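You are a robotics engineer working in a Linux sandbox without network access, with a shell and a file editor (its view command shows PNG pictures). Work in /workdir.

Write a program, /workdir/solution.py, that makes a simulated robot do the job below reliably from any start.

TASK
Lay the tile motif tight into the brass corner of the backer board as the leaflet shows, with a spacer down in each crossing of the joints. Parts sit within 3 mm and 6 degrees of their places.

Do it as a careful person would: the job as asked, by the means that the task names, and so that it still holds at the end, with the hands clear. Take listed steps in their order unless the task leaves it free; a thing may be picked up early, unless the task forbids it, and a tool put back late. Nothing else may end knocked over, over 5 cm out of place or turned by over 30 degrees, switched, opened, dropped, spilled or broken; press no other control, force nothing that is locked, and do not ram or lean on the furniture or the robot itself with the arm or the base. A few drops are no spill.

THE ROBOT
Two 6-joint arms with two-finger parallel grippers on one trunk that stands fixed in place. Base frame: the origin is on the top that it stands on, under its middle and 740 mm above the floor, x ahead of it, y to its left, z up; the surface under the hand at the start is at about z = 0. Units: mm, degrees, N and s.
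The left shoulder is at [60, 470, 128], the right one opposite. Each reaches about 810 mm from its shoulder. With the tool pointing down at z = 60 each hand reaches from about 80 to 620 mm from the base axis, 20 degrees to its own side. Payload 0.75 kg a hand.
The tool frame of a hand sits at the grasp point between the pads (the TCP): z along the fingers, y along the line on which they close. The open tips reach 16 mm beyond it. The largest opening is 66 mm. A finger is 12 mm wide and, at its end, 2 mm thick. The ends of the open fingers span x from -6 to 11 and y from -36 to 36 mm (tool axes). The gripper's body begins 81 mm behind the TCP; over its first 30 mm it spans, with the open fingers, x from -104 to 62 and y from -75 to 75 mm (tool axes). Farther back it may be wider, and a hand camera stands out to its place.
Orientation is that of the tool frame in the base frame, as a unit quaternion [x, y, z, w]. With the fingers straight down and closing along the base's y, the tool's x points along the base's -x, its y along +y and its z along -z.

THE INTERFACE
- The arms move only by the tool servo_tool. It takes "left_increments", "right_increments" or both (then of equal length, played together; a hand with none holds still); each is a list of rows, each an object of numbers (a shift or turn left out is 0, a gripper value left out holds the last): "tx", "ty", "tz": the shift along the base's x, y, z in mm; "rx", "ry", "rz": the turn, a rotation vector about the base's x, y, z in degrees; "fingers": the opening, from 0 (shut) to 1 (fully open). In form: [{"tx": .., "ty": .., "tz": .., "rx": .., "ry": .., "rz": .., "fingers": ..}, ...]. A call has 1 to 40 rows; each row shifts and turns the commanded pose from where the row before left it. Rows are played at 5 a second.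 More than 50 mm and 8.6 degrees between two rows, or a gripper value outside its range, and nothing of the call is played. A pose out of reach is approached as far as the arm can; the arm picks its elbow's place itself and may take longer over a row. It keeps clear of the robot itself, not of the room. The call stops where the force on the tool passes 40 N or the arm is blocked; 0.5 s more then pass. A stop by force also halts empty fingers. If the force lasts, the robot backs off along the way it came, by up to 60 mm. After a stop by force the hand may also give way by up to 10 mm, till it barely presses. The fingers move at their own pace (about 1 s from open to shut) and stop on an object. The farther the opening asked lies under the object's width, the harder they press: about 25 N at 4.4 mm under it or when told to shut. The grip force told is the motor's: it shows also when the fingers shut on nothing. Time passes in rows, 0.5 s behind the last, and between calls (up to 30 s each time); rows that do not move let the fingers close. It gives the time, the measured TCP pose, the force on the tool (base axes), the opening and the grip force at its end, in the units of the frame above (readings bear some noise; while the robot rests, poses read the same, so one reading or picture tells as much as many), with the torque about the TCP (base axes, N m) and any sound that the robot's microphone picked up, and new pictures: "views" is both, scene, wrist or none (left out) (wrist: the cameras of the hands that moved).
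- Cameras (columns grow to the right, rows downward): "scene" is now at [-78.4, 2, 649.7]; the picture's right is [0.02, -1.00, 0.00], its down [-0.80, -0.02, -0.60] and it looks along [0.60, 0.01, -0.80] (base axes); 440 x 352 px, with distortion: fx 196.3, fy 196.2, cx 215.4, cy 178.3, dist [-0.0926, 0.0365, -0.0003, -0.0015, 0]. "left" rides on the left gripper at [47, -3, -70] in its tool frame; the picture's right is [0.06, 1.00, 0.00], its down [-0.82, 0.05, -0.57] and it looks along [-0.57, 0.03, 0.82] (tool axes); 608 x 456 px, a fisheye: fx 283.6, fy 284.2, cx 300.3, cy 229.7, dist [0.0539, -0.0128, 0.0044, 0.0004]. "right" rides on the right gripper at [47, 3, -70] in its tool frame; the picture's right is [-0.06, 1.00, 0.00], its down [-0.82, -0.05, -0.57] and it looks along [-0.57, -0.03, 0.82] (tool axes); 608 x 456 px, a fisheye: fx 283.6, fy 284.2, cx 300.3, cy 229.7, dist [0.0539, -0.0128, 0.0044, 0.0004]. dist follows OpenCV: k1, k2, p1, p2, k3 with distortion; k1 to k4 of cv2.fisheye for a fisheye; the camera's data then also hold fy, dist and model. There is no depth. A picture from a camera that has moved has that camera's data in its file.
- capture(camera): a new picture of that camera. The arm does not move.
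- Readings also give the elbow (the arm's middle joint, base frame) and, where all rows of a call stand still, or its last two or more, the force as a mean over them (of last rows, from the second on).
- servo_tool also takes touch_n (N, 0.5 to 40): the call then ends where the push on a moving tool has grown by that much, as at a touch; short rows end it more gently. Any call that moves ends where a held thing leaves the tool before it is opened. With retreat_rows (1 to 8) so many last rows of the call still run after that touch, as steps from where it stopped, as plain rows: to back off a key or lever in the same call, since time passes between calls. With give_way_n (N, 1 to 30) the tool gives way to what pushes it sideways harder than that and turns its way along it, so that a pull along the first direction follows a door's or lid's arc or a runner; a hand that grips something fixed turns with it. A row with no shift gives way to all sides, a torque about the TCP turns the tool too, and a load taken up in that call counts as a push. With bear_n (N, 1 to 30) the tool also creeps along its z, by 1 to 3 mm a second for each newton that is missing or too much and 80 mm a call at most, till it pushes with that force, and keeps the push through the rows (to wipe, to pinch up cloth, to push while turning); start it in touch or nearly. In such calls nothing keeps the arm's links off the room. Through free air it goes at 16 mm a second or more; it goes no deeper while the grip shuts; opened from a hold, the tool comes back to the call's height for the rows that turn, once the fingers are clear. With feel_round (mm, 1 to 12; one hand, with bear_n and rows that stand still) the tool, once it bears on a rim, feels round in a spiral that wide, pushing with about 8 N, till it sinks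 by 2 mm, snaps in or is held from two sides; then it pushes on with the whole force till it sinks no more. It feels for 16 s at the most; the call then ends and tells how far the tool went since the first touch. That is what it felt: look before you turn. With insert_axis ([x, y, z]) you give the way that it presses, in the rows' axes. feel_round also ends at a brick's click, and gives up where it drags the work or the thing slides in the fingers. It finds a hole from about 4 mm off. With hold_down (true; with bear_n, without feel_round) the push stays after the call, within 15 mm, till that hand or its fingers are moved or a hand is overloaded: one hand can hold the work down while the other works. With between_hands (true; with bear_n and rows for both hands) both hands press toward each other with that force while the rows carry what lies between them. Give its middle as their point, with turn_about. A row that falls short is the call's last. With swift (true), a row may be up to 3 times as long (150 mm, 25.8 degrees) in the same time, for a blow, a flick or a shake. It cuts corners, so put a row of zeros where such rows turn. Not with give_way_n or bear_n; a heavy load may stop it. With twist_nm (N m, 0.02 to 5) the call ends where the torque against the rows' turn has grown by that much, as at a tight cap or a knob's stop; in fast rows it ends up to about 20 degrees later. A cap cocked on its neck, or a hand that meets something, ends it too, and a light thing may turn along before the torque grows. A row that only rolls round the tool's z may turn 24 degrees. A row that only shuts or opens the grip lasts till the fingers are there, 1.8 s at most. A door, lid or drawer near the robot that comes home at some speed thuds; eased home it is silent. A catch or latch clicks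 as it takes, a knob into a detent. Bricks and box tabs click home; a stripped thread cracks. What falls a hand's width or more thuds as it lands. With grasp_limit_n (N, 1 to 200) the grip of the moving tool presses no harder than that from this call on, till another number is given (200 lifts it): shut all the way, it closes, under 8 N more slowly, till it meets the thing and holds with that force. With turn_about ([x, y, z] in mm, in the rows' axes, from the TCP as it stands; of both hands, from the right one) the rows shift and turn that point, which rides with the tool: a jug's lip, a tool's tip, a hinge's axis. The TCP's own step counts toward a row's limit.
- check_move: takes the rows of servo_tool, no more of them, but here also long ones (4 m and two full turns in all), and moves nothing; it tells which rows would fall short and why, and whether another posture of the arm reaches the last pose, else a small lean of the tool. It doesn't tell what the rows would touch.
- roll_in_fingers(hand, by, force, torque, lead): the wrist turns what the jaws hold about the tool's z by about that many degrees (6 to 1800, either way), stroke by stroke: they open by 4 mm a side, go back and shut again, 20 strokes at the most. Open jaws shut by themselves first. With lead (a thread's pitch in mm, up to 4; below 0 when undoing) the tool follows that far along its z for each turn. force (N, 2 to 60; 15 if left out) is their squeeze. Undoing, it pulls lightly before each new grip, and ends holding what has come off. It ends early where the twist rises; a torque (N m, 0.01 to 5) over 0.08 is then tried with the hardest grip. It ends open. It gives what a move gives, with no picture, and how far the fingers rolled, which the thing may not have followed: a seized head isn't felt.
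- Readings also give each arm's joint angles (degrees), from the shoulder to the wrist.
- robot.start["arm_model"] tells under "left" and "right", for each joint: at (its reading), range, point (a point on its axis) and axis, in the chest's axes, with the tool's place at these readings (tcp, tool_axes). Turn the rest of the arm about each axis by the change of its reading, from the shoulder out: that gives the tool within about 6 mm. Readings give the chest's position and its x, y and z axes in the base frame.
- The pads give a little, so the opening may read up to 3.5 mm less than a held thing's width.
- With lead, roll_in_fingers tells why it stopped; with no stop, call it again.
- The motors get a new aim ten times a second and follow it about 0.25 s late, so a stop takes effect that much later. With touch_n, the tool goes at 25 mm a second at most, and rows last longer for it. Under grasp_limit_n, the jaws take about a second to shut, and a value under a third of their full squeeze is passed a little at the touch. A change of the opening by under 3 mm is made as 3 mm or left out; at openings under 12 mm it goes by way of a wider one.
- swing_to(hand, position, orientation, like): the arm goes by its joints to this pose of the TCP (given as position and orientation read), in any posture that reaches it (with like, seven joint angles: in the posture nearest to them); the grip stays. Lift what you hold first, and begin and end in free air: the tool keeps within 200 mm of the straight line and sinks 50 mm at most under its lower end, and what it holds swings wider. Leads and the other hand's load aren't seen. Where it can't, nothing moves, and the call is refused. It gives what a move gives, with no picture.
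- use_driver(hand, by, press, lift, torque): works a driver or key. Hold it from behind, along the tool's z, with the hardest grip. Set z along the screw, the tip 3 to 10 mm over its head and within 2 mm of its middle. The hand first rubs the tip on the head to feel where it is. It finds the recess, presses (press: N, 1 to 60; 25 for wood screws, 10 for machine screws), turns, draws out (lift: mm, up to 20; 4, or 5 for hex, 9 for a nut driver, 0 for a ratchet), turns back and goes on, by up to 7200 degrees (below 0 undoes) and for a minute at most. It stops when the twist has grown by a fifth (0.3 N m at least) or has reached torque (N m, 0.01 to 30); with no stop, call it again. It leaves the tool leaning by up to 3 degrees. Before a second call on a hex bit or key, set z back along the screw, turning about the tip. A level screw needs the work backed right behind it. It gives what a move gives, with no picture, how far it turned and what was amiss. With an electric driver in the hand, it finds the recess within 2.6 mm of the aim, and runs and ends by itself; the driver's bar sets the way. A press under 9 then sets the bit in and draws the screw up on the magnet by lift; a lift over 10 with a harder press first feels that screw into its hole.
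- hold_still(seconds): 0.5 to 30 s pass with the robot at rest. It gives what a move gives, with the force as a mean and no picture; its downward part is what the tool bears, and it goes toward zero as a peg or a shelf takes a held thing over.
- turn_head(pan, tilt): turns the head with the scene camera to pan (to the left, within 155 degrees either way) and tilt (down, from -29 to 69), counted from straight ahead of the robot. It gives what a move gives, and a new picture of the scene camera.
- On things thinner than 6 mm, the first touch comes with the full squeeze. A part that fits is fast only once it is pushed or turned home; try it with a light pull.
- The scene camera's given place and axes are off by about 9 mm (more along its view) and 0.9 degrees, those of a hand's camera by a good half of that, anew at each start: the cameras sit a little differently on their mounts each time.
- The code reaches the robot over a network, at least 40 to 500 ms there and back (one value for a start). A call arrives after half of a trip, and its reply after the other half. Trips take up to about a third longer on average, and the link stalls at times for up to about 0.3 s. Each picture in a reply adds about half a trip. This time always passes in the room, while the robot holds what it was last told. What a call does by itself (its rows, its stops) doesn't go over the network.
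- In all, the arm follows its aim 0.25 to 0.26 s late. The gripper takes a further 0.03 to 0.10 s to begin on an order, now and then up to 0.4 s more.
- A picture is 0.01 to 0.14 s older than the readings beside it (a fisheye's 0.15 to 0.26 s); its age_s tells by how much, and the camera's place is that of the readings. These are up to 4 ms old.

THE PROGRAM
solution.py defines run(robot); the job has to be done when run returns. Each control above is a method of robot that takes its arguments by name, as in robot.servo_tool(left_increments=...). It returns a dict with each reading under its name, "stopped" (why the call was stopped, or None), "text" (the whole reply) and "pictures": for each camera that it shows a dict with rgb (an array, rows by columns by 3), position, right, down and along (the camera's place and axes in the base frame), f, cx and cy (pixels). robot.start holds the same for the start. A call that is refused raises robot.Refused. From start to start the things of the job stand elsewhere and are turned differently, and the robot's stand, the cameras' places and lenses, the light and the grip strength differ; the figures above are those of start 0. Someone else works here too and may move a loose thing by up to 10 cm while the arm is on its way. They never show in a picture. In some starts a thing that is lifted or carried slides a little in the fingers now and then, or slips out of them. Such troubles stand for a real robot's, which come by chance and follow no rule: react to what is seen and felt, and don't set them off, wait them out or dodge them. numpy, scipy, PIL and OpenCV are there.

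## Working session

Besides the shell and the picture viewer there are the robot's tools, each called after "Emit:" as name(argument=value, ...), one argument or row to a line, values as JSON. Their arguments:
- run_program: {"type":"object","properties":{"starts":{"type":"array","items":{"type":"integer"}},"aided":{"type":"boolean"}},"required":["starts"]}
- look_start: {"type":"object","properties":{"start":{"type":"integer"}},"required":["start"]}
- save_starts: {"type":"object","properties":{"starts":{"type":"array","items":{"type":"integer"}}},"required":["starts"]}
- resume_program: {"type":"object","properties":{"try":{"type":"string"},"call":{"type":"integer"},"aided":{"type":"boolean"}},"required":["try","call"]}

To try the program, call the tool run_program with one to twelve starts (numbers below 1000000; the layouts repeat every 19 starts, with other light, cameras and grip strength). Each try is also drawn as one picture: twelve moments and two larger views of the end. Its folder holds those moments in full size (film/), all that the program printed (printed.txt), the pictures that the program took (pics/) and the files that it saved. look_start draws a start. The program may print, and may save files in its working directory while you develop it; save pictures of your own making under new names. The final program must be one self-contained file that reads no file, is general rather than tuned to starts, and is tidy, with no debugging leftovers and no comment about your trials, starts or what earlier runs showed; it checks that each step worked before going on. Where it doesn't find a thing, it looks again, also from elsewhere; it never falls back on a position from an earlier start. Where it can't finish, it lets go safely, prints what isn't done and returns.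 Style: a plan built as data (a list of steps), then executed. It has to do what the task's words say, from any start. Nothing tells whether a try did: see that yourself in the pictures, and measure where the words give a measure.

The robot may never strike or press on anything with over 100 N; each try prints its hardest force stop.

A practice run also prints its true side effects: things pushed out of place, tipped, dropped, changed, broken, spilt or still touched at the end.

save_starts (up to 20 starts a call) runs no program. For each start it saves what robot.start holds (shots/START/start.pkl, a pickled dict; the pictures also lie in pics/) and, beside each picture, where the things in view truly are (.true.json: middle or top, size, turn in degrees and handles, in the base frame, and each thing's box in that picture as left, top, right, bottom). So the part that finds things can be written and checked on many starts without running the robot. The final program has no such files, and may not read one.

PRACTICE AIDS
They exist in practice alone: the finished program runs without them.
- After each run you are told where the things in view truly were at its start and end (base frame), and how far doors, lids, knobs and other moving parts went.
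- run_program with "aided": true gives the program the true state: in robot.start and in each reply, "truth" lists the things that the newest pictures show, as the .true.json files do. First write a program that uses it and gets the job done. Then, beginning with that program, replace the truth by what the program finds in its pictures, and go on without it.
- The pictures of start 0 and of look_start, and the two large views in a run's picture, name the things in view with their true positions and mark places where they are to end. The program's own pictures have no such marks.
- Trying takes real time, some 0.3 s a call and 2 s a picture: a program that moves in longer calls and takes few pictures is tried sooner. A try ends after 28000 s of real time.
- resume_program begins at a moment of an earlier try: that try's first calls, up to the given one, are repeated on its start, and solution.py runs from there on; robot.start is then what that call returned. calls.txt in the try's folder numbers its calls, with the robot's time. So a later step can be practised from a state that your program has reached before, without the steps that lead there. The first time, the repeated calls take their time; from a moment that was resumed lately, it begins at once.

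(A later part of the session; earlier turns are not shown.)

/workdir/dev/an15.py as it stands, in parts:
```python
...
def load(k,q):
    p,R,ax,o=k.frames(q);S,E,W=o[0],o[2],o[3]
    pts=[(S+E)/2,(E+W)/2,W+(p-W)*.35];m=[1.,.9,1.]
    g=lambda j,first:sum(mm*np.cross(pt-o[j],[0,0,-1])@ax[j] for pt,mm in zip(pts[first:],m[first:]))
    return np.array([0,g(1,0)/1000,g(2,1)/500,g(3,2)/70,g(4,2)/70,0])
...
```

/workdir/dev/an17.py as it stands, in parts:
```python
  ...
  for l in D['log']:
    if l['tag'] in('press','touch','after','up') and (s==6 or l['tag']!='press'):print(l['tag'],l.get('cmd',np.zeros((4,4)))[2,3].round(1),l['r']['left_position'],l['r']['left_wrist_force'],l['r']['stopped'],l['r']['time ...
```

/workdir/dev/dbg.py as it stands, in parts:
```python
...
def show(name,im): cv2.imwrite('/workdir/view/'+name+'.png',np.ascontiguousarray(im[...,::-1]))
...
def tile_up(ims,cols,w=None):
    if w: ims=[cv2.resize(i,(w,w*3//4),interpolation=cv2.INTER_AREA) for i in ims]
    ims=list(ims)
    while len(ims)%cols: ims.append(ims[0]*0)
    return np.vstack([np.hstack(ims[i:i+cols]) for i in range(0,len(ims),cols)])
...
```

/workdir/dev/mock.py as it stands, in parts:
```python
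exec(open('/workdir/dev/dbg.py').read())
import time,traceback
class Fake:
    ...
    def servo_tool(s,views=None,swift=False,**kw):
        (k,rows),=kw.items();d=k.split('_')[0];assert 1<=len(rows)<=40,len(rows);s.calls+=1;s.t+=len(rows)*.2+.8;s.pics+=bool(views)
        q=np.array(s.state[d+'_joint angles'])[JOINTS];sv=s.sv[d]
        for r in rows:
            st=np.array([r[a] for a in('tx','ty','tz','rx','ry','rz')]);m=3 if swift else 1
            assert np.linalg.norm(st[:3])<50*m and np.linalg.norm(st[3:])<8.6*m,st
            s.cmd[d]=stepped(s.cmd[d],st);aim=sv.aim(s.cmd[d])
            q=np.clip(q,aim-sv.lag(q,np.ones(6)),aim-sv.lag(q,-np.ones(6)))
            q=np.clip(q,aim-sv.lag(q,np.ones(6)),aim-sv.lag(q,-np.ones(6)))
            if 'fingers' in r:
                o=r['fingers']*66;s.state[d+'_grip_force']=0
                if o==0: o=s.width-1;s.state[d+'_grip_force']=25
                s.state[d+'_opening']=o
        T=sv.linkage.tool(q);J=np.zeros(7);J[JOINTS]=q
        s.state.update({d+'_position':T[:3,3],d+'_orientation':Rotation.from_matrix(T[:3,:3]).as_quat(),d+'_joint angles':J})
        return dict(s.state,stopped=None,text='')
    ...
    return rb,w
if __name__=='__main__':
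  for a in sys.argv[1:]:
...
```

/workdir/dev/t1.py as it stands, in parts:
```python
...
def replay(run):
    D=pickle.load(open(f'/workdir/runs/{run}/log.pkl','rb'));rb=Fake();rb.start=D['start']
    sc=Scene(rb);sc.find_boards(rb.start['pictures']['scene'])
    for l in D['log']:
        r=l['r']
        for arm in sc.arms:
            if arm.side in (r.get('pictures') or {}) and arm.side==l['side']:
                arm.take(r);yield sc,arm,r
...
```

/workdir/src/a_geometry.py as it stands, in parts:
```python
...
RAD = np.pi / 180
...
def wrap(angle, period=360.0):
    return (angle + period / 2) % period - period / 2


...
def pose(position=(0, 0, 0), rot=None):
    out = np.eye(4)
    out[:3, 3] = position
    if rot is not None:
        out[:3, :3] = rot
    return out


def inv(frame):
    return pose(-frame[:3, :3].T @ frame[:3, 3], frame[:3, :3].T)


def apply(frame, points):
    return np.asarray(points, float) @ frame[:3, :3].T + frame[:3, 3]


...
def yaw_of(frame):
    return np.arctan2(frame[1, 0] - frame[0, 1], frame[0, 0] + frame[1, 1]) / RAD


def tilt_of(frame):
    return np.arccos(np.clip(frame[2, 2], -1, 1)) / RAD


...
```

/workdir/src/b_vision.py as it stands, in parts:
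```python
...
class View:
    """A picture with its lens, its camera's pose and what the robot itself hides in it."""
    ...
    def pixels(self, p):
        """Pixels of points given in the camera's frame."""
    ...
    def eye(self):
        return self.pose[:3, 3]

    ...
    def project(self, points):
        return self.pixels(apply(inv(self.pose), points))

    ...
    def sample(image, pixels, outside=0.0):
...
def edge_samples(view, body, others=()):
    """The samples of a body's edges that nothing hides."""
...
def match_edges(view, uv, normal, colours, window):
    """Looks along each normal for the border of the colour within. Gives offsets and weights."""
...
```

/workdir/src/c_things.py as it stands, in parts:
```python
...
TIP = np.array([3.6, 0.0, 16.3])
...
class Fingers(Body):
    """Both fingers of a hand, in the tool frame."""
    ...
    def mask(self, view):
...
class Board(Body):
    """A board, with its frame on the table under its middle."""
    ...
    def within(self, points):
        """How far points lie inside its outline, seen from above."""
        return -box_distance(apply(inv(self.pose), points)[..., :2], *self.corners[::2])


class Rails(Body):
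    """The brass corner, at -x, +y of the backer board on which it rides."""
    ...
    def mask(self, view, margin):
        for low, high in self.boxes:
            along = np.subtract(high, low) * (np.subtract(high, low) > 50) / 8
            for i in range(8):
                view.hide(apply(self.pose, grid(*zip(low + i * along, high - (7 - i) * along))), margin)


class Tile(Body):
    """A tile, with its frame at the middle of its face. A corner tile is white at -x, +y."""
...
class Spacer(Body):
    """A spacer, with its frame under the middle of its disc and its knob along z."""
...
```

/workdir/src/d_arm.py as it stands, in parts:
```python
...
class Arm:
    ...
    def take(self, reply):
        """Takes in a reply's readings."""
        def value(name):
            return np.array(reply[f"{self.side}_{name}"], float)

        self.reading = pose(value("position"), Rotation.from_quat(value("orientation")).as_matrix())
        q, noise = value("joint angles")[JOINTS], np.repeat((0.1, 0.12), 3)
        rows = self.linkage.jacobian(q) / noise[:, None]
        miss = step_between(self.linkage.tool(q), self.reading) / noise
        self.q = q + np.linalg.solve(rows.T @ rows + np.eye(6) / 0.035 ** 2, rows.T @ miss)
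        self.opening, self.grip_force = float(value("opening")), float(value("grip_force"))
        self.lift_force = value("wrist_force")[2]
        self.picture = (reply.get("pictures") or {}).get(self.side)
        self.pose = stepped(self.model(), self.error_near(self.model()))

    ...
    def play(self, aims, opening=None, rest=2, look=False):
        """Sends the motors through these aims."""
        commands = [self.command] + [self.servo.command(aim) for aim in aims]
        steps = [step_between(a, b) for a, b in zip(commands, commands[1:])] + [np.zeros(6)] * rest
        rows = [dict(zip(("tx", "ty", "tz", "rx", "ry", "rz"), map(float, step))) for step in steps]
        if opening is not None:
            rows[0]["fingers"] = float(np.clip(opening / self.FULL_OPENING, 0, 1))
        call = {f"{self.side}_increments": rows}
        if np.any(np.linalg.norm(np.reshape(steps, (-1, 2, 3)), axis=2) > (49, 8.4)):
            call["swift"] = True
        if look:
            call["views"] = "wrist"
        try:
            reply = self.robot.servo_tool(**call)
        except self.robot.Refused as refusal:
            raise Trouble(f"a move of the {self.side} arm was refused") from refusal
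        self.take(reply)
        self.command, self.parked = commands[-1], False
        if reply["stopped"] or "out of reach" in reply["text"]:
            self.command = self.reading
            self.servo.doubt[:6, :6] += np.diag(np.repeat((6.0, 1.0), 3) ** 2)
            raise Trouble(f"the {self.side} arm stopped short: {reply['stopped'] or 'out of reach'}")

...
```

```bash
cd /workdir; ls runs/008_start6/pics | head -8; cat > dev/lg.py <<'E'
exec(open('/workdir/dev/dbg.py').read())
import os
class Run:
    def __init__(s,name):
        s.dir=glob.glob('/workdir/runs/'+name.replace(':','_start'))[0];D=pickle.load(open(s.dir+'/log.pkl','rb'));s.start=D['start'];s.log=D['log']
        s.calls={l['n']:l for l in s.log if l['what']=='call'};s.states={}
        for l in s.log:
            if 'state' in l: s.states.setdefault(l['n'],[]).append(l)
    def picture(s,n,side):
        p=dict((s.calls[n]['r'] if n else s.start)['pictures'][side]);p['rgb']=cv2.imread(f'{s.dir}/pics/{n:03d}_{side}.png')[...,::-1];return p
    def scene(s,n,which=-1):
        st=s.states[n][which]['state'];side=s.states[n][0]['side'];a=st['arms'][side]
        v=View(s.picture(n,side),a['gain']);v.pose=a['pose']@a['camera'];Fingers(a['pose'],a['opening']).mask(v)
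        B=[Board(st['boards'][0],110,110,26,'grey'),Board(st['boards'][1],115,140,12,'wood'),Board(st['boards'][2],115,140,24,'wood')]
        B.append(Rails(B[0].pose,B[0]));T=[]
        for i,k,P,par,*_ in st['things']:
            t=Spacer(P) if k=='spacer' else Tile(P,k);t.where=par;T.append(t)
        return v,B,T,a
    def image(s,n,z=1,crop=None,raw=False,which=-1):
        v,B,T,a=s.scene(n,which);im=cv2.resize(np.clip(v.rgb,0,255).astype('uint8'),None,fx=z,fy=z,interpolation=cv2.INTER_CUBIC)
        held=[t for t in T if t.where in('left','right')]
        for b in ([] if raw else held+B+[t for t in T if t not in held]):
            P,uv,nr,c,nm=edge_samples(v,b,[] if b in held else [x for x in B+T if x not in held])
            if b in held: b.mask(v,4) if 0 else None
            o,w=match_edges(v,uv,nr,c,2)
            for p,oo,ww in zip(uv,o,w): cv2.circle(im,tuple((((p+.5)*z-.5)*16).astype(int)),13,(0,255,0) if ww>.3 and abs(oo)<1.2 else (255,0,255),-1,cv2.LINE_AA,4)
            if b in held: b.mask(v,4)
        if crop:
            c=(v.project(apply(a['pose'],TIP))*z).astype(int);h=int(crop*z);im=cv2.copyMakeBorder(im,h,h,h,h,0)[c[1]+h//4:c[1]+2*h-h//4,c[0]:c[0]+2*h]
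        im=im[::-1,::-1].copy();cv2.putText(im,'%s %d %s'%(s.dir.split('/')[-1],n,'>'.join(x.split()[0] for x in s.calls[n]['stack'][-3:])),(3,14),0,.45,(255,255,0),1);return im
    def trace(s,a,b):
        for l in s.log:
            if not a<=l['n']<=b: continue
            if l['what']=='trouble': print('   !!',l['text'])
            if l['what']=='call' and l['name']=='servo_tool':
                d=[k for k in l['kw'] if 'incr' in k][0].split('_')[0];r=l['r'];x=''
                if l['n'] in s.states:
                    st=s.states[l['n']][-1]['state'];Bi=inv(st['boards'][0]);x='tip'+fmt(apply(Bi@st['arms'][d]['pose'],TIP))+' B%d/%d'%tuple(np.add(st['shares'][0],st['shares'][3]))
                    tip=apply(st['arms'][d]['pose'],TIP);T=sorted(st['things'],key=lambda t:(t[3]!=d,np.linalg.norm(t[2][:3,3]-tip)))[:1]
                    for i,k,P,par,se,ex,m in T:
                        Q=Bi@P;x+=' %s/%s%s y%.1f t%.1f %d/%d'%(k[:2],par[0],fmt(Q[:3,3]),wrap(yaw_of(Q),90),tilt_of(Q),se,ex)+(' m%.2f'%m if k=='spacer' else '')
                print(l['n'],d[0],'>'.join(y[:9] for y in l['stack'][-2:]),'r%d'%len(l['kw'][d+'_increments']),'o%.1f'%r[d+'_opening'],'g%.0f'%r[d+'_grip_force'],'F%s'%fmt(r[d+'_wrist_force'],0),x)
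    def troubles(s):
        return [(l['n'],'>'.join(l['stack']),l['text']) for l in s.log if l['what']=='trouble']
def fmt(v,d=1): return '('+' '.join('%.*f'%(d,x) for x in v)+')'
if __name__=='__main__':
    cmd,*A=sys.argv[1:]
    if cmd=='tr': Run(A[0]).trace(int(A[1]),int(A[2]))
    if cmd=='tb':
        for d in sorted(glob.glob('/workdir/runs/%s_start*'%A[0])):
            for t in Run(d.split('/')[-1]).troubles(): print(d.split('start')[1],*t)
    if cmd in('im','crop','raw','rawcrop'):
        ims=[]
        for a in A:
            run,ns=a.split('@');R=Run(run)
            ims+=[R.image(int(n),*((2,100) if 'crop' in cmd else (1,None)),raw='raw' in cmd) for n in ns.split(',')]
        show('a',tile_up(ims,min(len(ims),3 if 'crop' in cmd else 2)))
E
python3 dev/lg.py tb 008; python3 dev/lg.py tr 008:6 1 50
```

```text
000_left.json
000_left.png
000_right.json
000_right.png
000_scene.json
000_scene.png
004_scene.json
004_scene.png
0 18 lay_tile (0, 0)>place_tile (0, 0)>take_tile>close_on the right arm stopped short: stopped in row 7 (right hand): the held thing left the tool; the commanded pose is now the measured one
0 39 lay_tile (0, 0)>place_tile (0, 0)>lower a corner part has slipped
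0 119 lay_tile (0, 0) a tile does not close up to its place
0 147 lay_tile (0, 0)>push_tile (0, 0) 0 a finger does not get down behind a tile
1 24 lay_tile (0, 0)>place_tile (0, 0)>lower 13 a corner part does not get to its place
1 52 lay_tile (0, 0)>place_tile (0, 0)>lower 13 a corner part does not get to its place
1 99 lay_tile (0, 0)>push_tile (0, 0) 0 no hand can push a tile
1 118 lay_tile (0, 0)>push_tile (0, 0) 0 no hand can push a tile
10 71 lay_tile (0, 1)>push_tile (0, 1) 0 no hand can push a tile
10 81 lay_tile (0, 2)>place_tile (0, 2) no hand can take a tile to its place
10 92 lay_tile (0, 2)>place_tile (0, 2) no hand can take a tile to its place
10 103 lay_tile (0, 2)>place_tile (0, 2) no hand can take a tile to its place
10 114 lay_tile (0, 2)>place_tile (0, 2) no hand can take a tile to its place
6 129 lay_tile (1, 0)>push_tile (1, 0) 1 a pushed tile is not where it should be
6 185 lay_tile (1, 2)>push_tile (1, 2) 0 a finger does not get down behind a tile
6 261 lay_tile (2, 2)>place_tile (2, 2)>take_tile>find_again a corner part is not where it was
6 327 set_spacer (0, 0) a spacer does not go into its crossing
6 335 recover>set_down>lower a spacer part does not get to its place
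6 343 recover>set_down>lower a spacer part does not get to its place
6 378 set_spacer (0, 0)>lower a spacer part does not get to its place
1 l find_boar>park r12 o66.0 g0 F(4 -2 3) 
2 r find_boar>park r10 o66.0 g0 F(5 1 3) 
4 r travel>cruise Tr r16 o66.0 g0 F(-5 -10 -4) tip(-2.4 40.8 161.5) B199/201 bl/l(70.6 168.6 32.2) y0.9 t3.4 51/52
5 r travel>cruise Tr r12 o66.0 g0 F(3 4 2) tip(81.3 305.9 163.4) B77/77 te/l(67.2 327.5 32.1) y0.0 t6.2 59/59
6 r travel>cruise Tr r8 o66.0 g0 F(-4 -2 -2) tip(-41.3 315.7 161.9) B115/115 te/l(68.6 327.0 32.1) y-0.1 t6.2 59/59
7 r travel>cruise Tr r8 o66.0 g0 F(-7 -2 -3) tip(-146.2 317.6 163.2) B18/18 sp/l(-152.7 257.2 9.0) y-39.7 t44.5 21/24 m0.65
8 r park>cruise r11 o66.0 g0 F(5 2 2) 
9 l travel>cruise Tr r15 o66.0 g0 F(-3 7 -3) tip(-2.1 -63.0 164.3) B237/241 ye/l(24.8 -150.2 18.8) y-0.3 t29.4 29/58
10 l travel>cruise Tr r11 o66.0 g0 F(4 -6 2) tip(69.7 -270.1 160.1) B52/56 co/l(116.7 -243.3 17.2) y-43.9 t22.3 79/81
11 l travel>cruise Tr r8 o66.0 g0 F(-5 3 -1) tip(-53.9 -280.2 164.6) B94/95 co/l(-34.1 -315.8 21.5) y-1.4 t0.1 74/80
12 l travel>cruise Tr r8 o66.0 g0 F(-7 2 -2) tip(-162.7 -282.1 165.0) B29/32 te/l(-106.5 -341.8 21.6) y24.2 t0.1 59/59
13 l park>cruise r11 o66.0 g0 F(5 -2 2) 
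14 r travel>cruise Tr r14 o66.0 g0 F(-2 -4 -0) tip(62.2 247.6 72.5) B0/0 co/l(69.0 243.1 33.3) y1.4 t0.2 44/134
15 r place_til>take_tile r5 o66.0 g0 F(1 1 3) tip(69.2 241.5 41.4) B0/0 co/l(69.2 243.4 33.0) y1.1 t0.4 149/164
16 r take_tile>close_on r5 o66.0 g0 F(1 0 2) 
17 r take_tile>close_on r2 o49.1 g22 F(-1 -0 6) 
18 r take_tile>close_on r7 o49.1 g22 F(-1 -0 -6) tip(70.1 244.4 57.8) B0/0 co/r(69.9 244.0 65.7) y0.7 t2.2 147/159
19 r travel>cruise Tr r17 o49.1 g22 F(-6 -9 -2) tip(-44.8 55.5 56.3) B161/170 co/r(-44.7 55.7 63.8) y-1.5 t1.0 144/158
20 r lower 13>reach r6 o49.1 g22 F(1 1 1) tip(-45.4 47.5 39.9) B176/189 co/r(-45.3 47.9 47.4) y-0.1 t0.2 142/158
21 r lower>reach r5 o49.1 g22 F(2 3 2) tip(-45.4 47.5 31.0) B150/172 co/r(-45.3 48.0 38.5) y0.3 t0.9 141/158
22 r lower>reach r3 o49.1 g22 F(2 3 1) tip(-45.0 47.9 29.3) B117/136 co/r(-44.8 48.4 36.8) y0.2 t0.6 151/158
23 r place_til>let_go r2 o53.1 g0 F(3 3 2) 
24 r place_til>let_go r8 o53.1 g0 F(-2 -1 -3) tip(-45.3 48.4 54.0) B167/179 co/l(-45.0 48.3 35.2) y0.6 t0.4 135/153
25 r travel>cruise Tr r6 o66.0 g0 F(2 3 2) tip(-46.9 48.3 50.7) B201/249 co/b(-44.6 48.5 36.0) y0.6 t0.0 133/158
26 r lay_tile >push_tile r5 o66.0 g0 F(1 4 2) 
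27 r push_tile>look r1 o66.0 g0 F(2 4 2) tip(-47.5 50.0 36.8) B154/202 co/b(-44.5 48.5 36.0) y0.6 t0.0 146/171
28 r lay_tile >push_tile r2 o41.0 g0 F(1 1 1) tip(-47.3 50.3 36.4) B118/157 co/b(-52.5 49.0 36.0) y-0.6 t0.0 123/136
29 r lay_tile >push_tile r2 o45.0 g0 F(1 2 1) 
30 r lay_tile >push_tile r2 o39.0 g0 F(0 2 1) tip(-46.5 50.5 36.2) B109/155 co/b(-52.7 48.8 36.0) y-0.3 t0.0 124/132
31 r lay_tile >push_tile r2 o43.0 g0 F(2 4 1) 
32 r lay_tile >push_tile r2 o37.3 g1 F(-1 -1 0) tip(-45.7 50.3 35.0) B105/146 co/b(-52.7 48.7 36.0) y-0.2 t0.0 119/130
33 r lay_tile >push_tile r2 o41.2 g0 F(-1 0 0) 
34 r lay_tile >push_tile r2 o35.5 g1 F(2 5 2) tip(-44.9 50.1 34.6) B98/141 co/b(-52.7 48.4 36.0) y-0.2 t0.0 119/126
35 r lay_tile >push_tile r2 o41.5 g0 F(-1 -2 -1) 
36 r lay_tile >push_tile r5 o41.5 g0 F(-2 -1 -5) 
37 r travel>cruise Tr r11 o65.5 g0 F(1 2 2) tip(-51.7 51.6 52.8) B172/237 co/b(-52.8 48.6 36.0) y-0.0 t0.0 120/157
38 r lay_tile >push_tile r6 o65.5 g0 F(1 4 2) 
39 r lay_tile >push_tile r3 o65.5 g0 F(2 4 2) 
40 r push_tile>look r1 o65.5 g0 F(2 4 2) tip(-50.8 51.1 37.8) B156/223 co/b(-52.7 48.3 36.0) y0.1 t0.0 142/178
41 r lay_tile >push_tile r2 o46.8 g1 F(2 6 2) tip(-51.0 50.6 36.3) B133/185 co/b(-52.8 53.0 36.0) y0.1 t0.0 118/151
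42 r lay_tile >push_tile r2 o52.5 g0 F(3 7 6) 
43 r lay_tile >push_tile r5 o52.8 g0 F(-4 -8 -2) tip(-50.1 51.6 53.9) B133/185 co/b(-52.8 53.0 36.0) y0.1 t0.0 118/151
44 r travel>cruise Tr r16 o65.8 g0 F(4 4 0) tip(63.6 328.3 71.2) B8/8 te/l(70.7 327.0 32.3) y0.2 t3.7 105/105
45 r place_til>take_tile r5 o65.8 g0 F(0 0 3) tip(70.0 326.5 40.9) B0/0 te/l(70.3 327.1 32.1) y0.4 t2.4 123/123
46 r take_tile>close_on r5 o65.8 g0 F(2 0 4) 
47 r take_tile>close_on r2 o49.1 g22 F(1 1 6) 
48 r take_tile>close_on r7 o49.1 g22 F(-0 -0 -5) tip(71.8 326.2 57.4) B0/0 te/r(70.1 325.8 63.1) y0.7 t1.2 89/107
49 r travel>cruise Tr r12 o49.1 g22 F(-4 -10 -2) tip(5.9 46.6 60.5) B69/70 te/r(5.6 46.8 66.7) y-0.1 t2.2 104/110
50 r lower 13>reach r6 o49.1 g22 F(6 10 -1) tip(8.6 48.5 42.6) B73/74 te/r(8.3 48.6 49.2) y-0.7 t0.9 110/110
```

```bash
cd /workdir; sed -i "s/'>'.join(y\[:9\] for y in l\['stack'\]\[-2:\])/'>'.join(y.split()[0][:9] for y in l['stack'][-1:])/" dev/lg.py; python3 dev/lg.py tr 008:6 50 66; echo; python3 dev/lg.py tr 008:6 120 129; echo;  python3 dev/lg.py tr 008:6 177 185; echo; python3 dev/lg.py tr 008:6 260 261; echo; python3 dev/lg.py tr 008:6 300 336
```

```text
50 r reach r6 o49.1 g22 F(6 10 -1) tip(8.6 48.5 42.6) B73/74 te/r(8.3 48.6 49.2) y-0.7 t0.9 110/110
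51 r reach r5 o49.1 g22 F(2 5 1) tip(7.2 48.6 31.8) B79/80 te/r(7.1 49.1 38.3) y-0.3 t0.9 109/110
52 r reach r3 o49.1 g22 F(3 9 4) tip(6.9 48.3 29.4) B80/81 te/r(6.8 48.8 35.8) y0.2 t1.1 110/110
53 r let_go r2 o53.1 g0 F(2 5 0) 
54 r let_go r8 o53.1 g0 F(0 -1 -4) tip(7.3 49.1 51.6) B105/107 te/l(7.3 48.3 35.5) y0.8 t0.2 119/119
55 r cruise r16 o66.0 g0 F(-0 -3 1) tip(5.6 48.0 51.0) B215/238 te/b(7.4 48.3 36.0) y0.8 t0.0 116/121
56 r push_tile r5 o66.0 g0 F(1 3 2) 
57 r push_tile r3 o66.0 g0 F(0 3 2) 
58 r look r1 o66.0 g0 F(0 4 2) tip(5.7 48.2 38.6) B146/169 te/b(7.7 48.1 36.0) y0.5 t0.0 119/131
59 r push_tile r2 o40.0 g0 F(1 3 1) tip(5.8 48.4 37.4) B117/134 te/b(0.2 48.3 36.0) y0.3 t0.0 93/99
60 r push_tile r2 o46.0 g0 F(1 4 2) 
61 r push_tile r5 o46.0 g0 F(-0 -2 -3) 
62 r cruise r10 o66.0 g0 F(-5 -9 -1) tip(3.3 53.5 49.6) B147/161 te/b(-0.6 47.6 36.0) y0.4 t0.0 72/111
63 r push_tile r4 o66.0 g0 F(-1 -1 -0) 
64 r push_tile r3 o66.0 g0 F(-0 -0 -1) 
65 r push_tile r6 o66.0 g0 F(1 4 3) 
66 r push_tile r3 o66.0 g0 F(3 5 0) 

120 l look r1 o66.0 g0 F(3 -4 1) tip(-46.8 -4.6 37.6) B98/105 bl/b(-48.3 -6.0 36.0) y-0.3 t0.0 89/130
121 l push_tile r2 o44.0 g0 F(3 -4 1) tip(-45.8 -5.6 36.3) B79/85 bl/b(-47.8 -1.4 36.0) y0.7 t0.0 97/100
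122 l push_tile r2 o40.0 g0 F(1 -2 0) tip(-45.3 -6.1 36.3) B78/85 bl/b(-47.5 0.3 36.0) y0.6 t0.0 90/98
123 l push_tile r2 o46.0 g0 F(1 -3 1) 
124 l push_tile r5 o46.0 g0 F(-1 0 -3) 
125 l cruise r10 o66.0 g0 F(-1 0 3) tip(-50.9 -2.3 54.6) B135/150 bl/b(-47.4 1.3 36.0) y0.4 t0.0 77/115
126 l push_tile r3 o66.0 g0 F(3 -5 1) 
127 l push_tile r5 o66.0 g0 F(1 -3 2) 
128 l look r1 o66.0 g0 F(-0 -2 3) tip(-50.2 1.9 37.1) B138/139 bl/b(-47.4 0.9 36.0) y0.3 t0.0 90/132
129 l push_tile r2 o47.1 g0 F(-1 2 2) tip(-50.0 1.0 34.7) B106/108 bl/b(-53.3 1.2 36.0) y-0.0 t0.0 54/109
   !! a pushed tile is not where it should be

177 r reach r5 o49.1 g22 F(-4 -10 -2) tip(55.6 -5.0 29.6) B44/52 bl/r(55.2 -4.9 36.2) y1.8 t1.6 87/113
178 r let_go r2 o53.1 g0 F(-1 1 0) 
179 r let_go r8 o53.1 g0 F(-1 -2 -4) tip(55.1 -6.4 52.2) B73/75 bl/l(54.8 -5.4 35.1) y1.8 t0.4 112/118
180 r cruise r6 o66.0 g0 F(-0 -3 0) tip(56.6 -1.1 52.3) B81/81 bl/b(54.3 -5.6 36.0) y2.1 t0.0 98/120
181 r push_tile r5 o66.0 g0 F(1 5 2) 
182 r push_tile r3 o65.9 g0 F(1 7 5) 
183 r push_tile r3 o66.0 g0 F(-0 0 0) 
184 r push_tile r3 o65.9 g0 F(1 6 4) 
185 r push_tile r3 o66.0 g0 F(-3 -10 -2) tip(56.0 -3.5 39.8) B81/81 bl/b(54.3 -5.6 36.0) y2.1 t0.0 98/120
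   !! a finger does not get down behind a tile

260 l push_tile r5 o56.0 g0 F(-1 1 -4) tip(1.3 -56.5 57.6) B78/119 te/b(-1.2 -54.0 36.0) y-0.0 t0.0 69/110
261 l cruise r17 o66.0 g0 F(2 -7 -1) tip(132.0 -244.6 57.3) B0/0 co/l(188.0 -269.0 9.6) y-42.3 t0.3 95/97
   !! a corner part is not where it was

300 r cruise r14 o36.0 g0 F(-5 -8 0) tip(-30.2 184.9 60.3) B0/0 sp/l(-31.7 197.3 23.7) y-2.1 t0.5 33/33 m0.80
301 r take_spac r4 o24.0 g0 F(1 2 3) tip(-31.5 192.4 42.6) B0/0 sp/l(-31.8 197.5 23.6) y-1.1 t0.4 33/33 m0.80
302 r close_on r5 o24.0 g0 F(2 4 1) 
303 r close_on r2 o10.7 g22 F(1 2 2) 
304 r close_on r6 o10.7 g21 F(-1 -1 -4) tip(-31.9 198.9 63.2) B0/0 sp/r(-32.0 197.5 57.7) y-9.4 t6.4 47/55 m0.95
305 r cruise r10 o10.7 g22 F(-2 -2 0) tip(-28.9 25.7 73.6) B84/86 sp/r(-25.9 26.1 68.4) y41.2 t3.8 55/60 m0.99
306 r reach r12 o10.7 g22 F(-3 -10 -1) tip(-29.5 29.2 61.9) B71/112 sp/r(-27.6 27.4 56.4) y-35.4 t7.3 40/56 m0.89
307 r reach r8 o10.7 g22 F(3 9 -1) tip(-21.9 34.6 52.7) B63/74 sp/r(-19.0 34.8 47.3) y2.0 t2.1 54/60 m1.02
308 r reach r5 o10.7 g22 F(-3 -8 -1) tip(-29.4 27.1 50.3) B61/68 sp/r(-26.8 27.1 44.8) y5.3 t1.1 53/58 m1.00
309 r reach r4 o10.7 g22 F(-3 -9 -0) tip(-29.6 28.6 51.0) B61/70 sp/r(-26.5 28.5 45.7) y-3.5 t1.3 52/56 m0.99
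310 r reach r3 o10.7 g22 F(4 9 -1) tip(-30.5 27.5 50.4) B63/72 sp/r(-27.5 27.6 45.0) y-0.0 t0.6 51/56 m1.00
311 r reach r4 o10.7 g22 F(-0 5 6) tip(-30.1 27.3 48.1) B58/68 sp/r(-26.8 27.3 42.8) y-3.0 t0.6 51/59 m0.99
312 r reach r3 o10.7 g22 F(-2 -4 -3) tip(-32.2 26.3 52.2) B61/66 sp/r(-29.2 26.5 47.1) y6.2 t2.7 50/58 m0.99
313 r reach r3 o10.7 g22 F(-2 -7 -1) tip(-29.7 26.7 50.2) B48/71 sp/r(-26.1 26.7 45.3) y-7.1 t3.3 45/58 m0.98
314 r reach r4 o10.7 g22 F(4 9 -1) tip(-29.5 26.2 50.9) B48/71 sp/r(-26.2 26.3 45.9) y9.7 t3.0 51/61 m1.00
315 r reach r5 o10.7 g23 F(-2 -10 1) tip(-29.7 27.4 52.0) B50/70 sp/r(-26.8 27.2 46.8) y-2.4 t2.0 49/60 m0.99
316 r reach r3 o10.7 g22 F(2 10 -0) tip(-30.6 26.8 51.1) B48/70 sp/r(-27.8 26.7 45.8) y2.1 t0.5 52/61 m1.01
317 r reach r4 o10.7 g22 F(-6 -11 5) tip(-30.0 26.9 48.7) B45/68 sp/r(-26.7 26.6 43.8) y-2.2 t0.9 51/56 m1.00
318 r reach r3 o10.7 g22 F(-1 -8 -1) tip(-30.4 25.5 51.2) B51/73 sp/r(-27.2 25.5 46.0) y-3.2 t2.3 47/58 m1.00
319 r reach r4 o10.7 g22 F(4 8 -1) tip(-29.5 27.1 49.4) B47/69 sp/r(-26.4 27.2 44.2) y-1.4 t0.1 49/60 m1.00
320 r reach r3 o10.7 g22 F(-2 -4 -4) tip(-30.3 27.8 49.5) B51/69 sp/r(-27.4 28.1 44.2) y-0.2 t1.3 51/59 m1.02
321 r reach r3 o10.7 g22 F(-0 -0 -2) tip(-30.6 26.7 51.1) B49/70 sp/r(-27.3 26.8 46.2) y2.2 t0.5 51/59 m1.01
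322 r reach r4 o10.7 g22 F(-4 -9 8) tip(-32.2 25.6 48.8) B46/67 sp/r(-28.8 25.7 44.0) y-2.0 t0.3 51/58 m1.01
323 r reach r3 o10.7 g22 F(3 9 -1) tip(-31.3 26.5 50.3) B50/70 sp/r(-27.9 26.6 45.5) y1.6 t0.5 52/59 m1.02
324 r reach r4 o10.7 g22 F(-4 -8 7) tip(-32.6 25.6 48.7) B48/67 sp/r(-29.1 25.7 43.9) y-1.0 t0.5 51/59 m1.01
325 r reach r3 o10.7 g22 F(0 1 -0) tip(-31.4 27.6 48.9) B50/68 sp/r(-28.0 27.7 44.1) y1.9 t0.7 54/58 m1.02
326 r reach r3 o10.7 g22 F(0 -2 -0) tip(-31.0 26.0 50.5) B50/66 sp/r(-27.7 26.0 45.7) y-2.5 t0.8 52/60 m1.00
327 r reach r4 o10.7 g22 F(-1 4 11) tip(-30.5 25.0 48.6) B49/70 sp/r(-27.2 25.0 43.7) y5.2 t1.4 51/57 m1.02
   !! a spacer does not go into its crossing
328 r recover r6 o10.7 g22 F(-1 -1 -4) 
329 r cruise r10 o10.7 g22 F(5 5 0) tip(-31.5 245.7 68.0) B39/45 sp/r(-27.7 245.6 62.4) y1.4 t37.5 42/55 m0.80
330 r reach r8 o10.7 g22 F(5 5 -1) tip(-29.1 247.5 43.8) B20/25 sp/r(-26.0 247.1 39.3) y-38.1 t26.5 37/60 m0.78
331 r reach r14 o10.7 g22 F(5 3 -0) tip(-53.9 258.0 52.5) B43/61 sp/r(-52.3 257.2 45.6) y-24.8 t19.3 44/61 m0.87
332 r reach r15 o10.7 g22 F(-5 -1 1) tip(-67.2 230.5 78.4) B101/153 sp/r(-64.7 230.3 72.7) y-27.1 t26.0 44/63 m0.78
333 r reach r14 o10.7 g22 F(-7 0 0) tip(-26.9 262.1 53.5) B34/45 sp/r(-23.8 262.6 48.4) y6.2 t37.3 41/53 m0.94
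334 r reach r7 o10.7 g22 F(-1 -0 -3) tip(-34.7 244.7 46.7) B36/61 sp/r(-32.1 246.1 41.2) y-0.7 t28.9 46/55 m0.95
335 r reach r4 o10.7 g22 F(1 1 2) tip(-30.8 246.1 40.5) B28/48 sp/r(-28.6 246.7 35.4) y-44.0 t25.8 48/55 m0.95
   !! a spacer part does not get to its place
336 r recover r6 o10.7 g22 F(-1 -1 -3) 
```

```bash
cd /workdir; python3 dev/lg.py crop 008:6@304,310,314,129,128,59
```

```text
[ WARN:0@0.296] global loadsave.cpp:275 findDecoder imread_('/workdir/runs/008_start6/pics/304_right.png'): can't open/read file: check file path/integrity
Traceback (most recent call last):
  File "/workdir/dev/lg.py", line 56, in <module>
    ims+=[R.image(int(n),*((2,100) if 'crop' in cmd else (1,None)),raw='raw' in cmd) for n in ns.split(',')]
          ~~~~~~~^^^^^^^^^^^^^^^^^^^^^^^^^^^^^^^^^^^^^^^^^^^^^^^^^^^^^^^^^^^^^^^^^^^
  File "/workdir/dev/lg.py", line 20, in image
    v,B,T,a=s.scene(n,which);im=cv2.resize(np.clip(v.rgb,0,255).astype('uint8'),None,fx=z,fy=z,interpolation=cv2.INTER_CUBIC)
            ~~~~~~~^^^^^^^^^
  File "/workdir/dev/lg.py", line 13, in scene
    v=View(s.picture(n,side),a['gain']);v.pose=a['pose']@a['camera'];Fingers(a['pose'],a['opening']).mask(v)
           ~~~~~~~~~^^^^^^^^
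  File "/workdir/dev/lg.py", line 10, in picture
    p=dict((s.calls[n]['r'] if n else s.start)['pictures'][side]);p['rgb']=cv2.imread(f'{s.dir}/pics/{n:03d}_{side}.png')[...,::-1];return p
                                                                           ~~~~~~~~~~~~~~~~~~~~~~~~~~~~~~~~~~~~~~~~~~~~~~^^^^^^^^^^
TypeError: 'NoneType' object is not subscriptable
```

```bash
cd /workdir; ls runs/008_start6/pics | wc -l; ls runs/008_start6/pics | tail -12; ls runs/008_start6; du -sh runs/008_start6; tail -3 runs/008_start6/calls.txt | cut -c1-200; ls runs/008_start0/pics | tail -3
```

```text
494
425_right.json
425_right.png
426_right.json
426_right.png
427_right.json
427_right.png
428_right.json
428_right.png
429_right.json
429_right.png
430_right.json
430_right.png
calls.txt
film
film.png
log.pkl
pics
printed.txt
solution.py
108M	runs/008_start6
376 789.0 s servo_tool
377 793.5 s servo_tool
378 796.6 s servo_tool
171_left.png
174_left.json
174_left.png
```

```bash
cd /workdir; python3 - <<'E'
s=open('dev/lg.py').read()
s=s.replace("    def picture(s,n,side):","""        s.files=dict(zip([n for n,l in s.calls.items() if l['r'].get('pictures')],sorted(f for f in glob.glob(s.dir+'/pics/*.png') if '/000_' not in f)))
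    def picture(s,n,side):""").replace("cv2.imread(f'{s.dir}/pics/{n:03d}_{side}.png')","cv2.imread(s.files[n] if n else f'{s.dir}/pics/000_{side}.png')")
open('dev/lg.py','w').write(s)
E
python3 -c "
exec(open('/workdir/dev/lg.py').read().split('if __name__')[0])
R=Run('008:6');print(len(R.files),len([n for n,l in R.calls.items() if l['r'].get('pictures')]),len(glob.glob(R.dir+'/pics/*.png')),[(k,v[-13:]) for k,v in list(R.files.items())[10:24]])"
python3 dev/lg.py crop 008:6@304,310,314,129,128,59
```

```text
244 244 247 [(15, '021_right.png'), (18, '025_right.png'), (19, '027_right.png'), (20, '028_right.png'), (21, '030_right.png'), (22, '031_right.png'), (24, '033_right.png'), (25, '035_right.png'), (27, '037_right.png'), (28, '038_right.png'), (30, '041_right.png'), (32, '043_right.png'), (34, '046_right.png'), (37, '049_right.png')]
```

View /workdir/view/a.png

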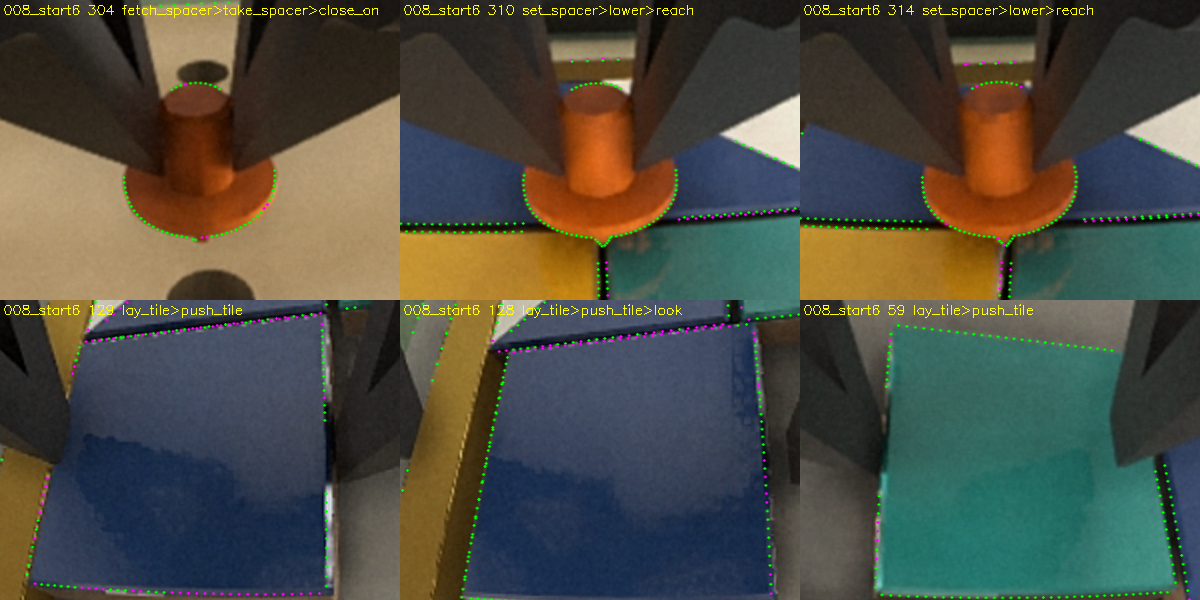

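```bash
cd /workdir; cat > dev/t5.py <<'E'
exec(open('/workdir/dev/lg.py').read().split('if __name__')[0])
ims=[]
for a in sys.argv[1:]:
    run,n,x,y,h=a.split(',');R=Run(run);n,x,y,h=map(int,(n,x,y,h))
    v,B,T,ar=R.scene(n);im=np.clip(v.rgb,0,255).astype('uint8')[::-1,::-1]
    ims.append(cv2.resize(im[y-h*3//4:y+h*3//4,x-h:x+h],(600,450),interpolation=cv2.INTER_CUBIC))
show('a',tile_up(ims,2))
E
python3 dev/t5.py 008:6,310,304,330,100 008:6,128,304,300,120 008:6,255,304,300,140 008:6,177,304,290,140
```

```text
(no output)
```

View /workdir/view/a.png

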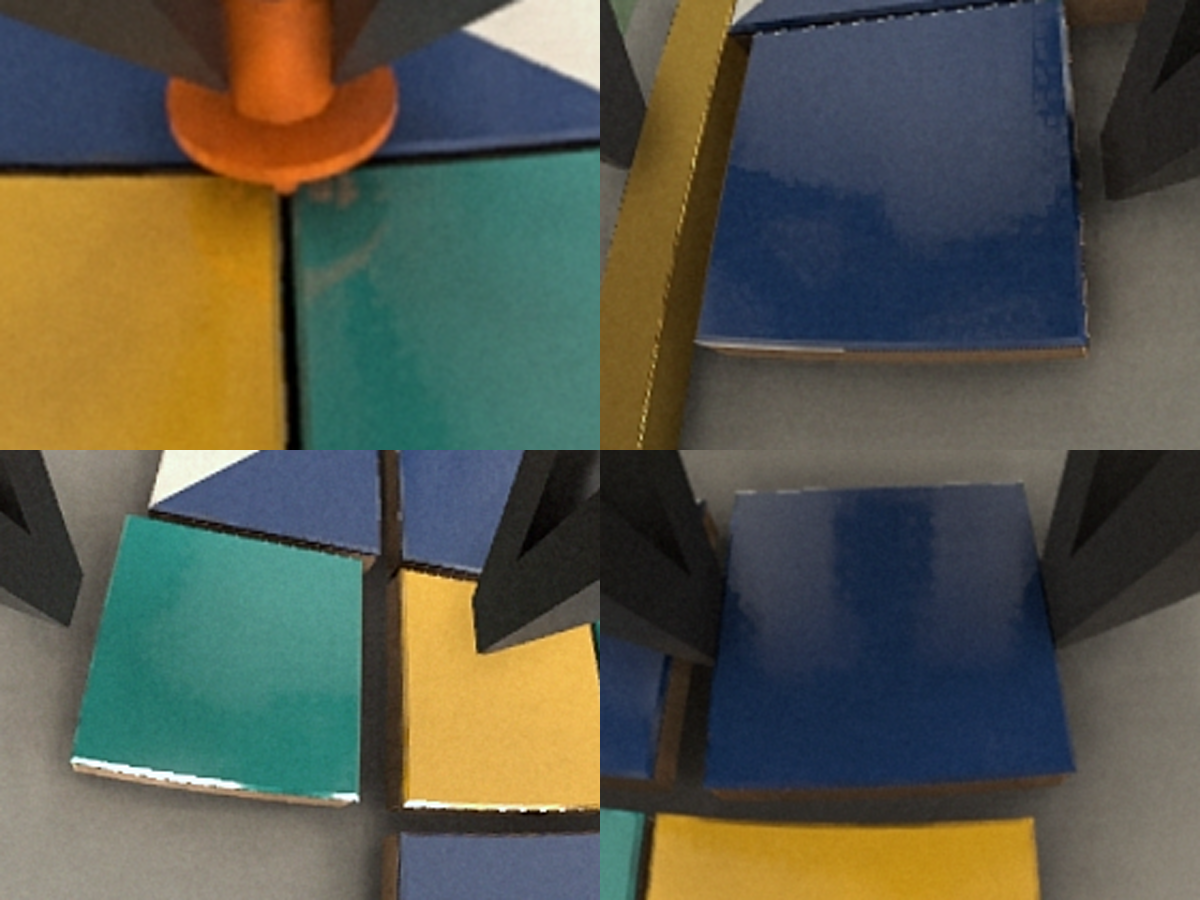

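```bash
cd /workdir; cat > dev/t6.py <<'E'
exec(open('/workdir/dev/lg.py').read().split('if __name__')[0])
import scipy.sparse as sp
from scipy.sparse.linalg import spsolve
names={};prior={}
def col(k,s):
    if k not in names: names[k]=len(names);prior[k]=s
    return names[k]
rows=[];rhs=[];wt=[];cls=[]
for run,last in [a.split('@') for a in sys.argv[1:]]:
  R=Run(run);done={}
  for l in R.log:
    if l['what']=='lay_tile':
        for i,k,P,par,*_ in l['state']['things']:
            if par=='backer' and i not in done: done[i]=l['n']
  fin={i:inv(s['boards'][0])@P for n in R.states if n<=int(last) for s in [R.states[n][-1]['state']] for i,k,P,par,*_ in s['things'] if i in done}
  for n in R.files:
    if n not in R.states or n>int(last) or R.states[n][0]['side'] is None: continue
    v,B,T,a=R.scene(n);ids=[t[0] for t in R.states[n][-1]['state']['things']]
    if B[0].within(a['pose'][:3,3])<0 : continue
    for t in T:
        if t.where in('left','right'): t.mask(v,5)
    St=[t for t in T if t.where not in('left','right')]
    for t,i in zip(T,ids):
        t.id=i
        if i in done and n>done[i]: t.pose=B[0].pose@fin[i]
    for b in [B[0],B[3]]+[t for t in St if t.id in done and n>done[t.id]]:
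        P,uv,nr,c,nm=edge_samples(v,b,B+St)
        if not len(P):continue
        o,w=match_edges(v,uv,nr,c,5);W=apply(b.pose,P);loc=apply(inv(v.pose),W)
        slope=(((v.pixels(loc+.01*np.eye(3)[:,None])-v.pixels(loc))*nr).sum(2).T@v.pose[:3,:3].T)/.01
        outer=v.sample(v.rgb,uv+(o[:,None]+2)*nr);inner=v.sample(v.rgb,uv+(o[:,None]-3)*nr)
        for j in np.where(w>.5)[0]:
            if nm[j]=='split' or np.linalg.norm(W[j]-v.eye)>220: continue
            k=int(nm[j]);s=slope[j];r={}
            for q,x in enumerate(-np.r_[s,np.cross(W[j]-a['pose'][:3,3],s)*RAD]): r[col((run,n,q),[1.5,.5][q>2])]=x
            if b is B[3]: out=[(0,-1),(1,0),(0,-1),(1,0),(0,1),(-1,0)][k];kind='rail'+['end','in','in','end','out','out'][k]
            else: out=[(0,-1),(1,0),(0,1),(-1,0)][k];kind='backer' if b is B[0] else 'tile'
            out=b.pose[:3,:3]@np.r_[out,0];t=(v.eye-W[j])@out/(v.eye-W[j])[2]
            kind+=' near' if t>0 else ' far' if t>-.9 else ' graze'
            if kind.startswith('tile'):
                if outer[j].mean()>inner[j].mean()+40 and outer[j].min()>140: kind='glint '+kind
                for q,x in enumerate([s[0],s[1],np.cross(W[j]-b.position,s)[2]*RAD]): r[col((run,b.id,'t',q),2)]=x
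            r[col(kind+' d',.15 if 'backer' in kind else 1.5)]=s@out;r[col(kind+' z',.2 if kind=='railin near' else 1.5)]=s[2]
            r[col('px '+c[j],.5)]=1
            rows.append(r);rhs.append(o[j]);cls.append(kind)
A=sp.csr_matrix(([x for r in rows for x in r.values()],([i for i,r in enumerate(rows) for _ in r],[k for r in rows for k in r])));y=np.array(rhs);w=np.ones(len(y));cls=np.array(cls)
D=sp.diags([1/prior[k]**2 for k in names])
for s in(3,2,1.5,1,.8,.7,.7,.7):
    x=spsolve((A.T@sp.diags(w*.5)@A+D).tocsc(),A.T@(w*.5*y));e=y-A@x;w=1/(1+(e/s)**2)**2
for k in sorted(set(cls)): print('%-18s n%6d d %5.2f z %5.2f  mad %.2f'%(k,(cls==k).sum(),x[names[k+' d']],x[names[k+' z']],np.median(abs(e[cls==k]))))
print({k:round(x[i],2) for k,i in names.items() if isinstance(k,str) and k[:2]=='px'})
for i,P in fin.items():
    if (run,i,'t',0) in names: print(fmt(P[:2,3]),fmt(P[:2,3]+inv(B[0].pose)[:2,:2]@[x[names[run,i,'t',q]] for q in(0,1)]),'%.1f'%(wrap(yaw_of(P),90)+x[names[run,i,'t',2]]))
E
python3 dev/t6.py 008:10@114 008:6@299
```

```text
backer far         n  3796 d  0.10 z  0.02  mad 0.09
backer graze       n  3367 d  0.01 z  0.05  mad 0.09
glint tile far     n    10 d  2.34 z  1.20  mad 1.01
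glint tile graze   n    23 d  1.20 z  1.71  mad 0.77
glint tile near    n   329 d -0.97 z  1.59  mad 0.37
railend far        n   141 d  0.21 z  0.62  mad 0.19
railend graze      n    45 d  0.33 z  0.44  mad 0.09
railin far         n   445 d  0.26 z  0.29  mad 0.31
railin near        n  1284 d -0.16 z  0.08  mad 0.15
railout far        n  2257 d -0.07 z  0.43  mad 0.16
railout graze      n  2472 d  0.14 z  0.18  mad 0.12
tile far           n  4819 d -0.04 z -0.19  mad 0.20
tile graze         n  4986 d -0.47 z  0.29  mad 0.11
tile near          n  8430 d  0.08 z  1.04  mad 0.25
{'px yellow': np.float64(-0.02), 'px grey': np.float64(0.2), 'px blue': np.float64(-0.01), 'px white': np.float64(0.06), 'px teal': np.float64(-0.08)}
(53.3 2.0) (54.4 1.0) 0.1
(-52.7 3.7) (-53.4 2.1) -0.0
(-52.8 53.0) (-53.3 53.1) 0.1
(-0.6 2.1) (-0.6 1.4) -0.2
(-1.4 53.0) (-0.5 53.2) -0.0
(-53.3 -53.3) (-53.4 -53.6) 0.1
(54.3 52.9) (54.5 53.0) -0.0
(-1.9 -54.2) (-0.9 -54.4) 0.0
```

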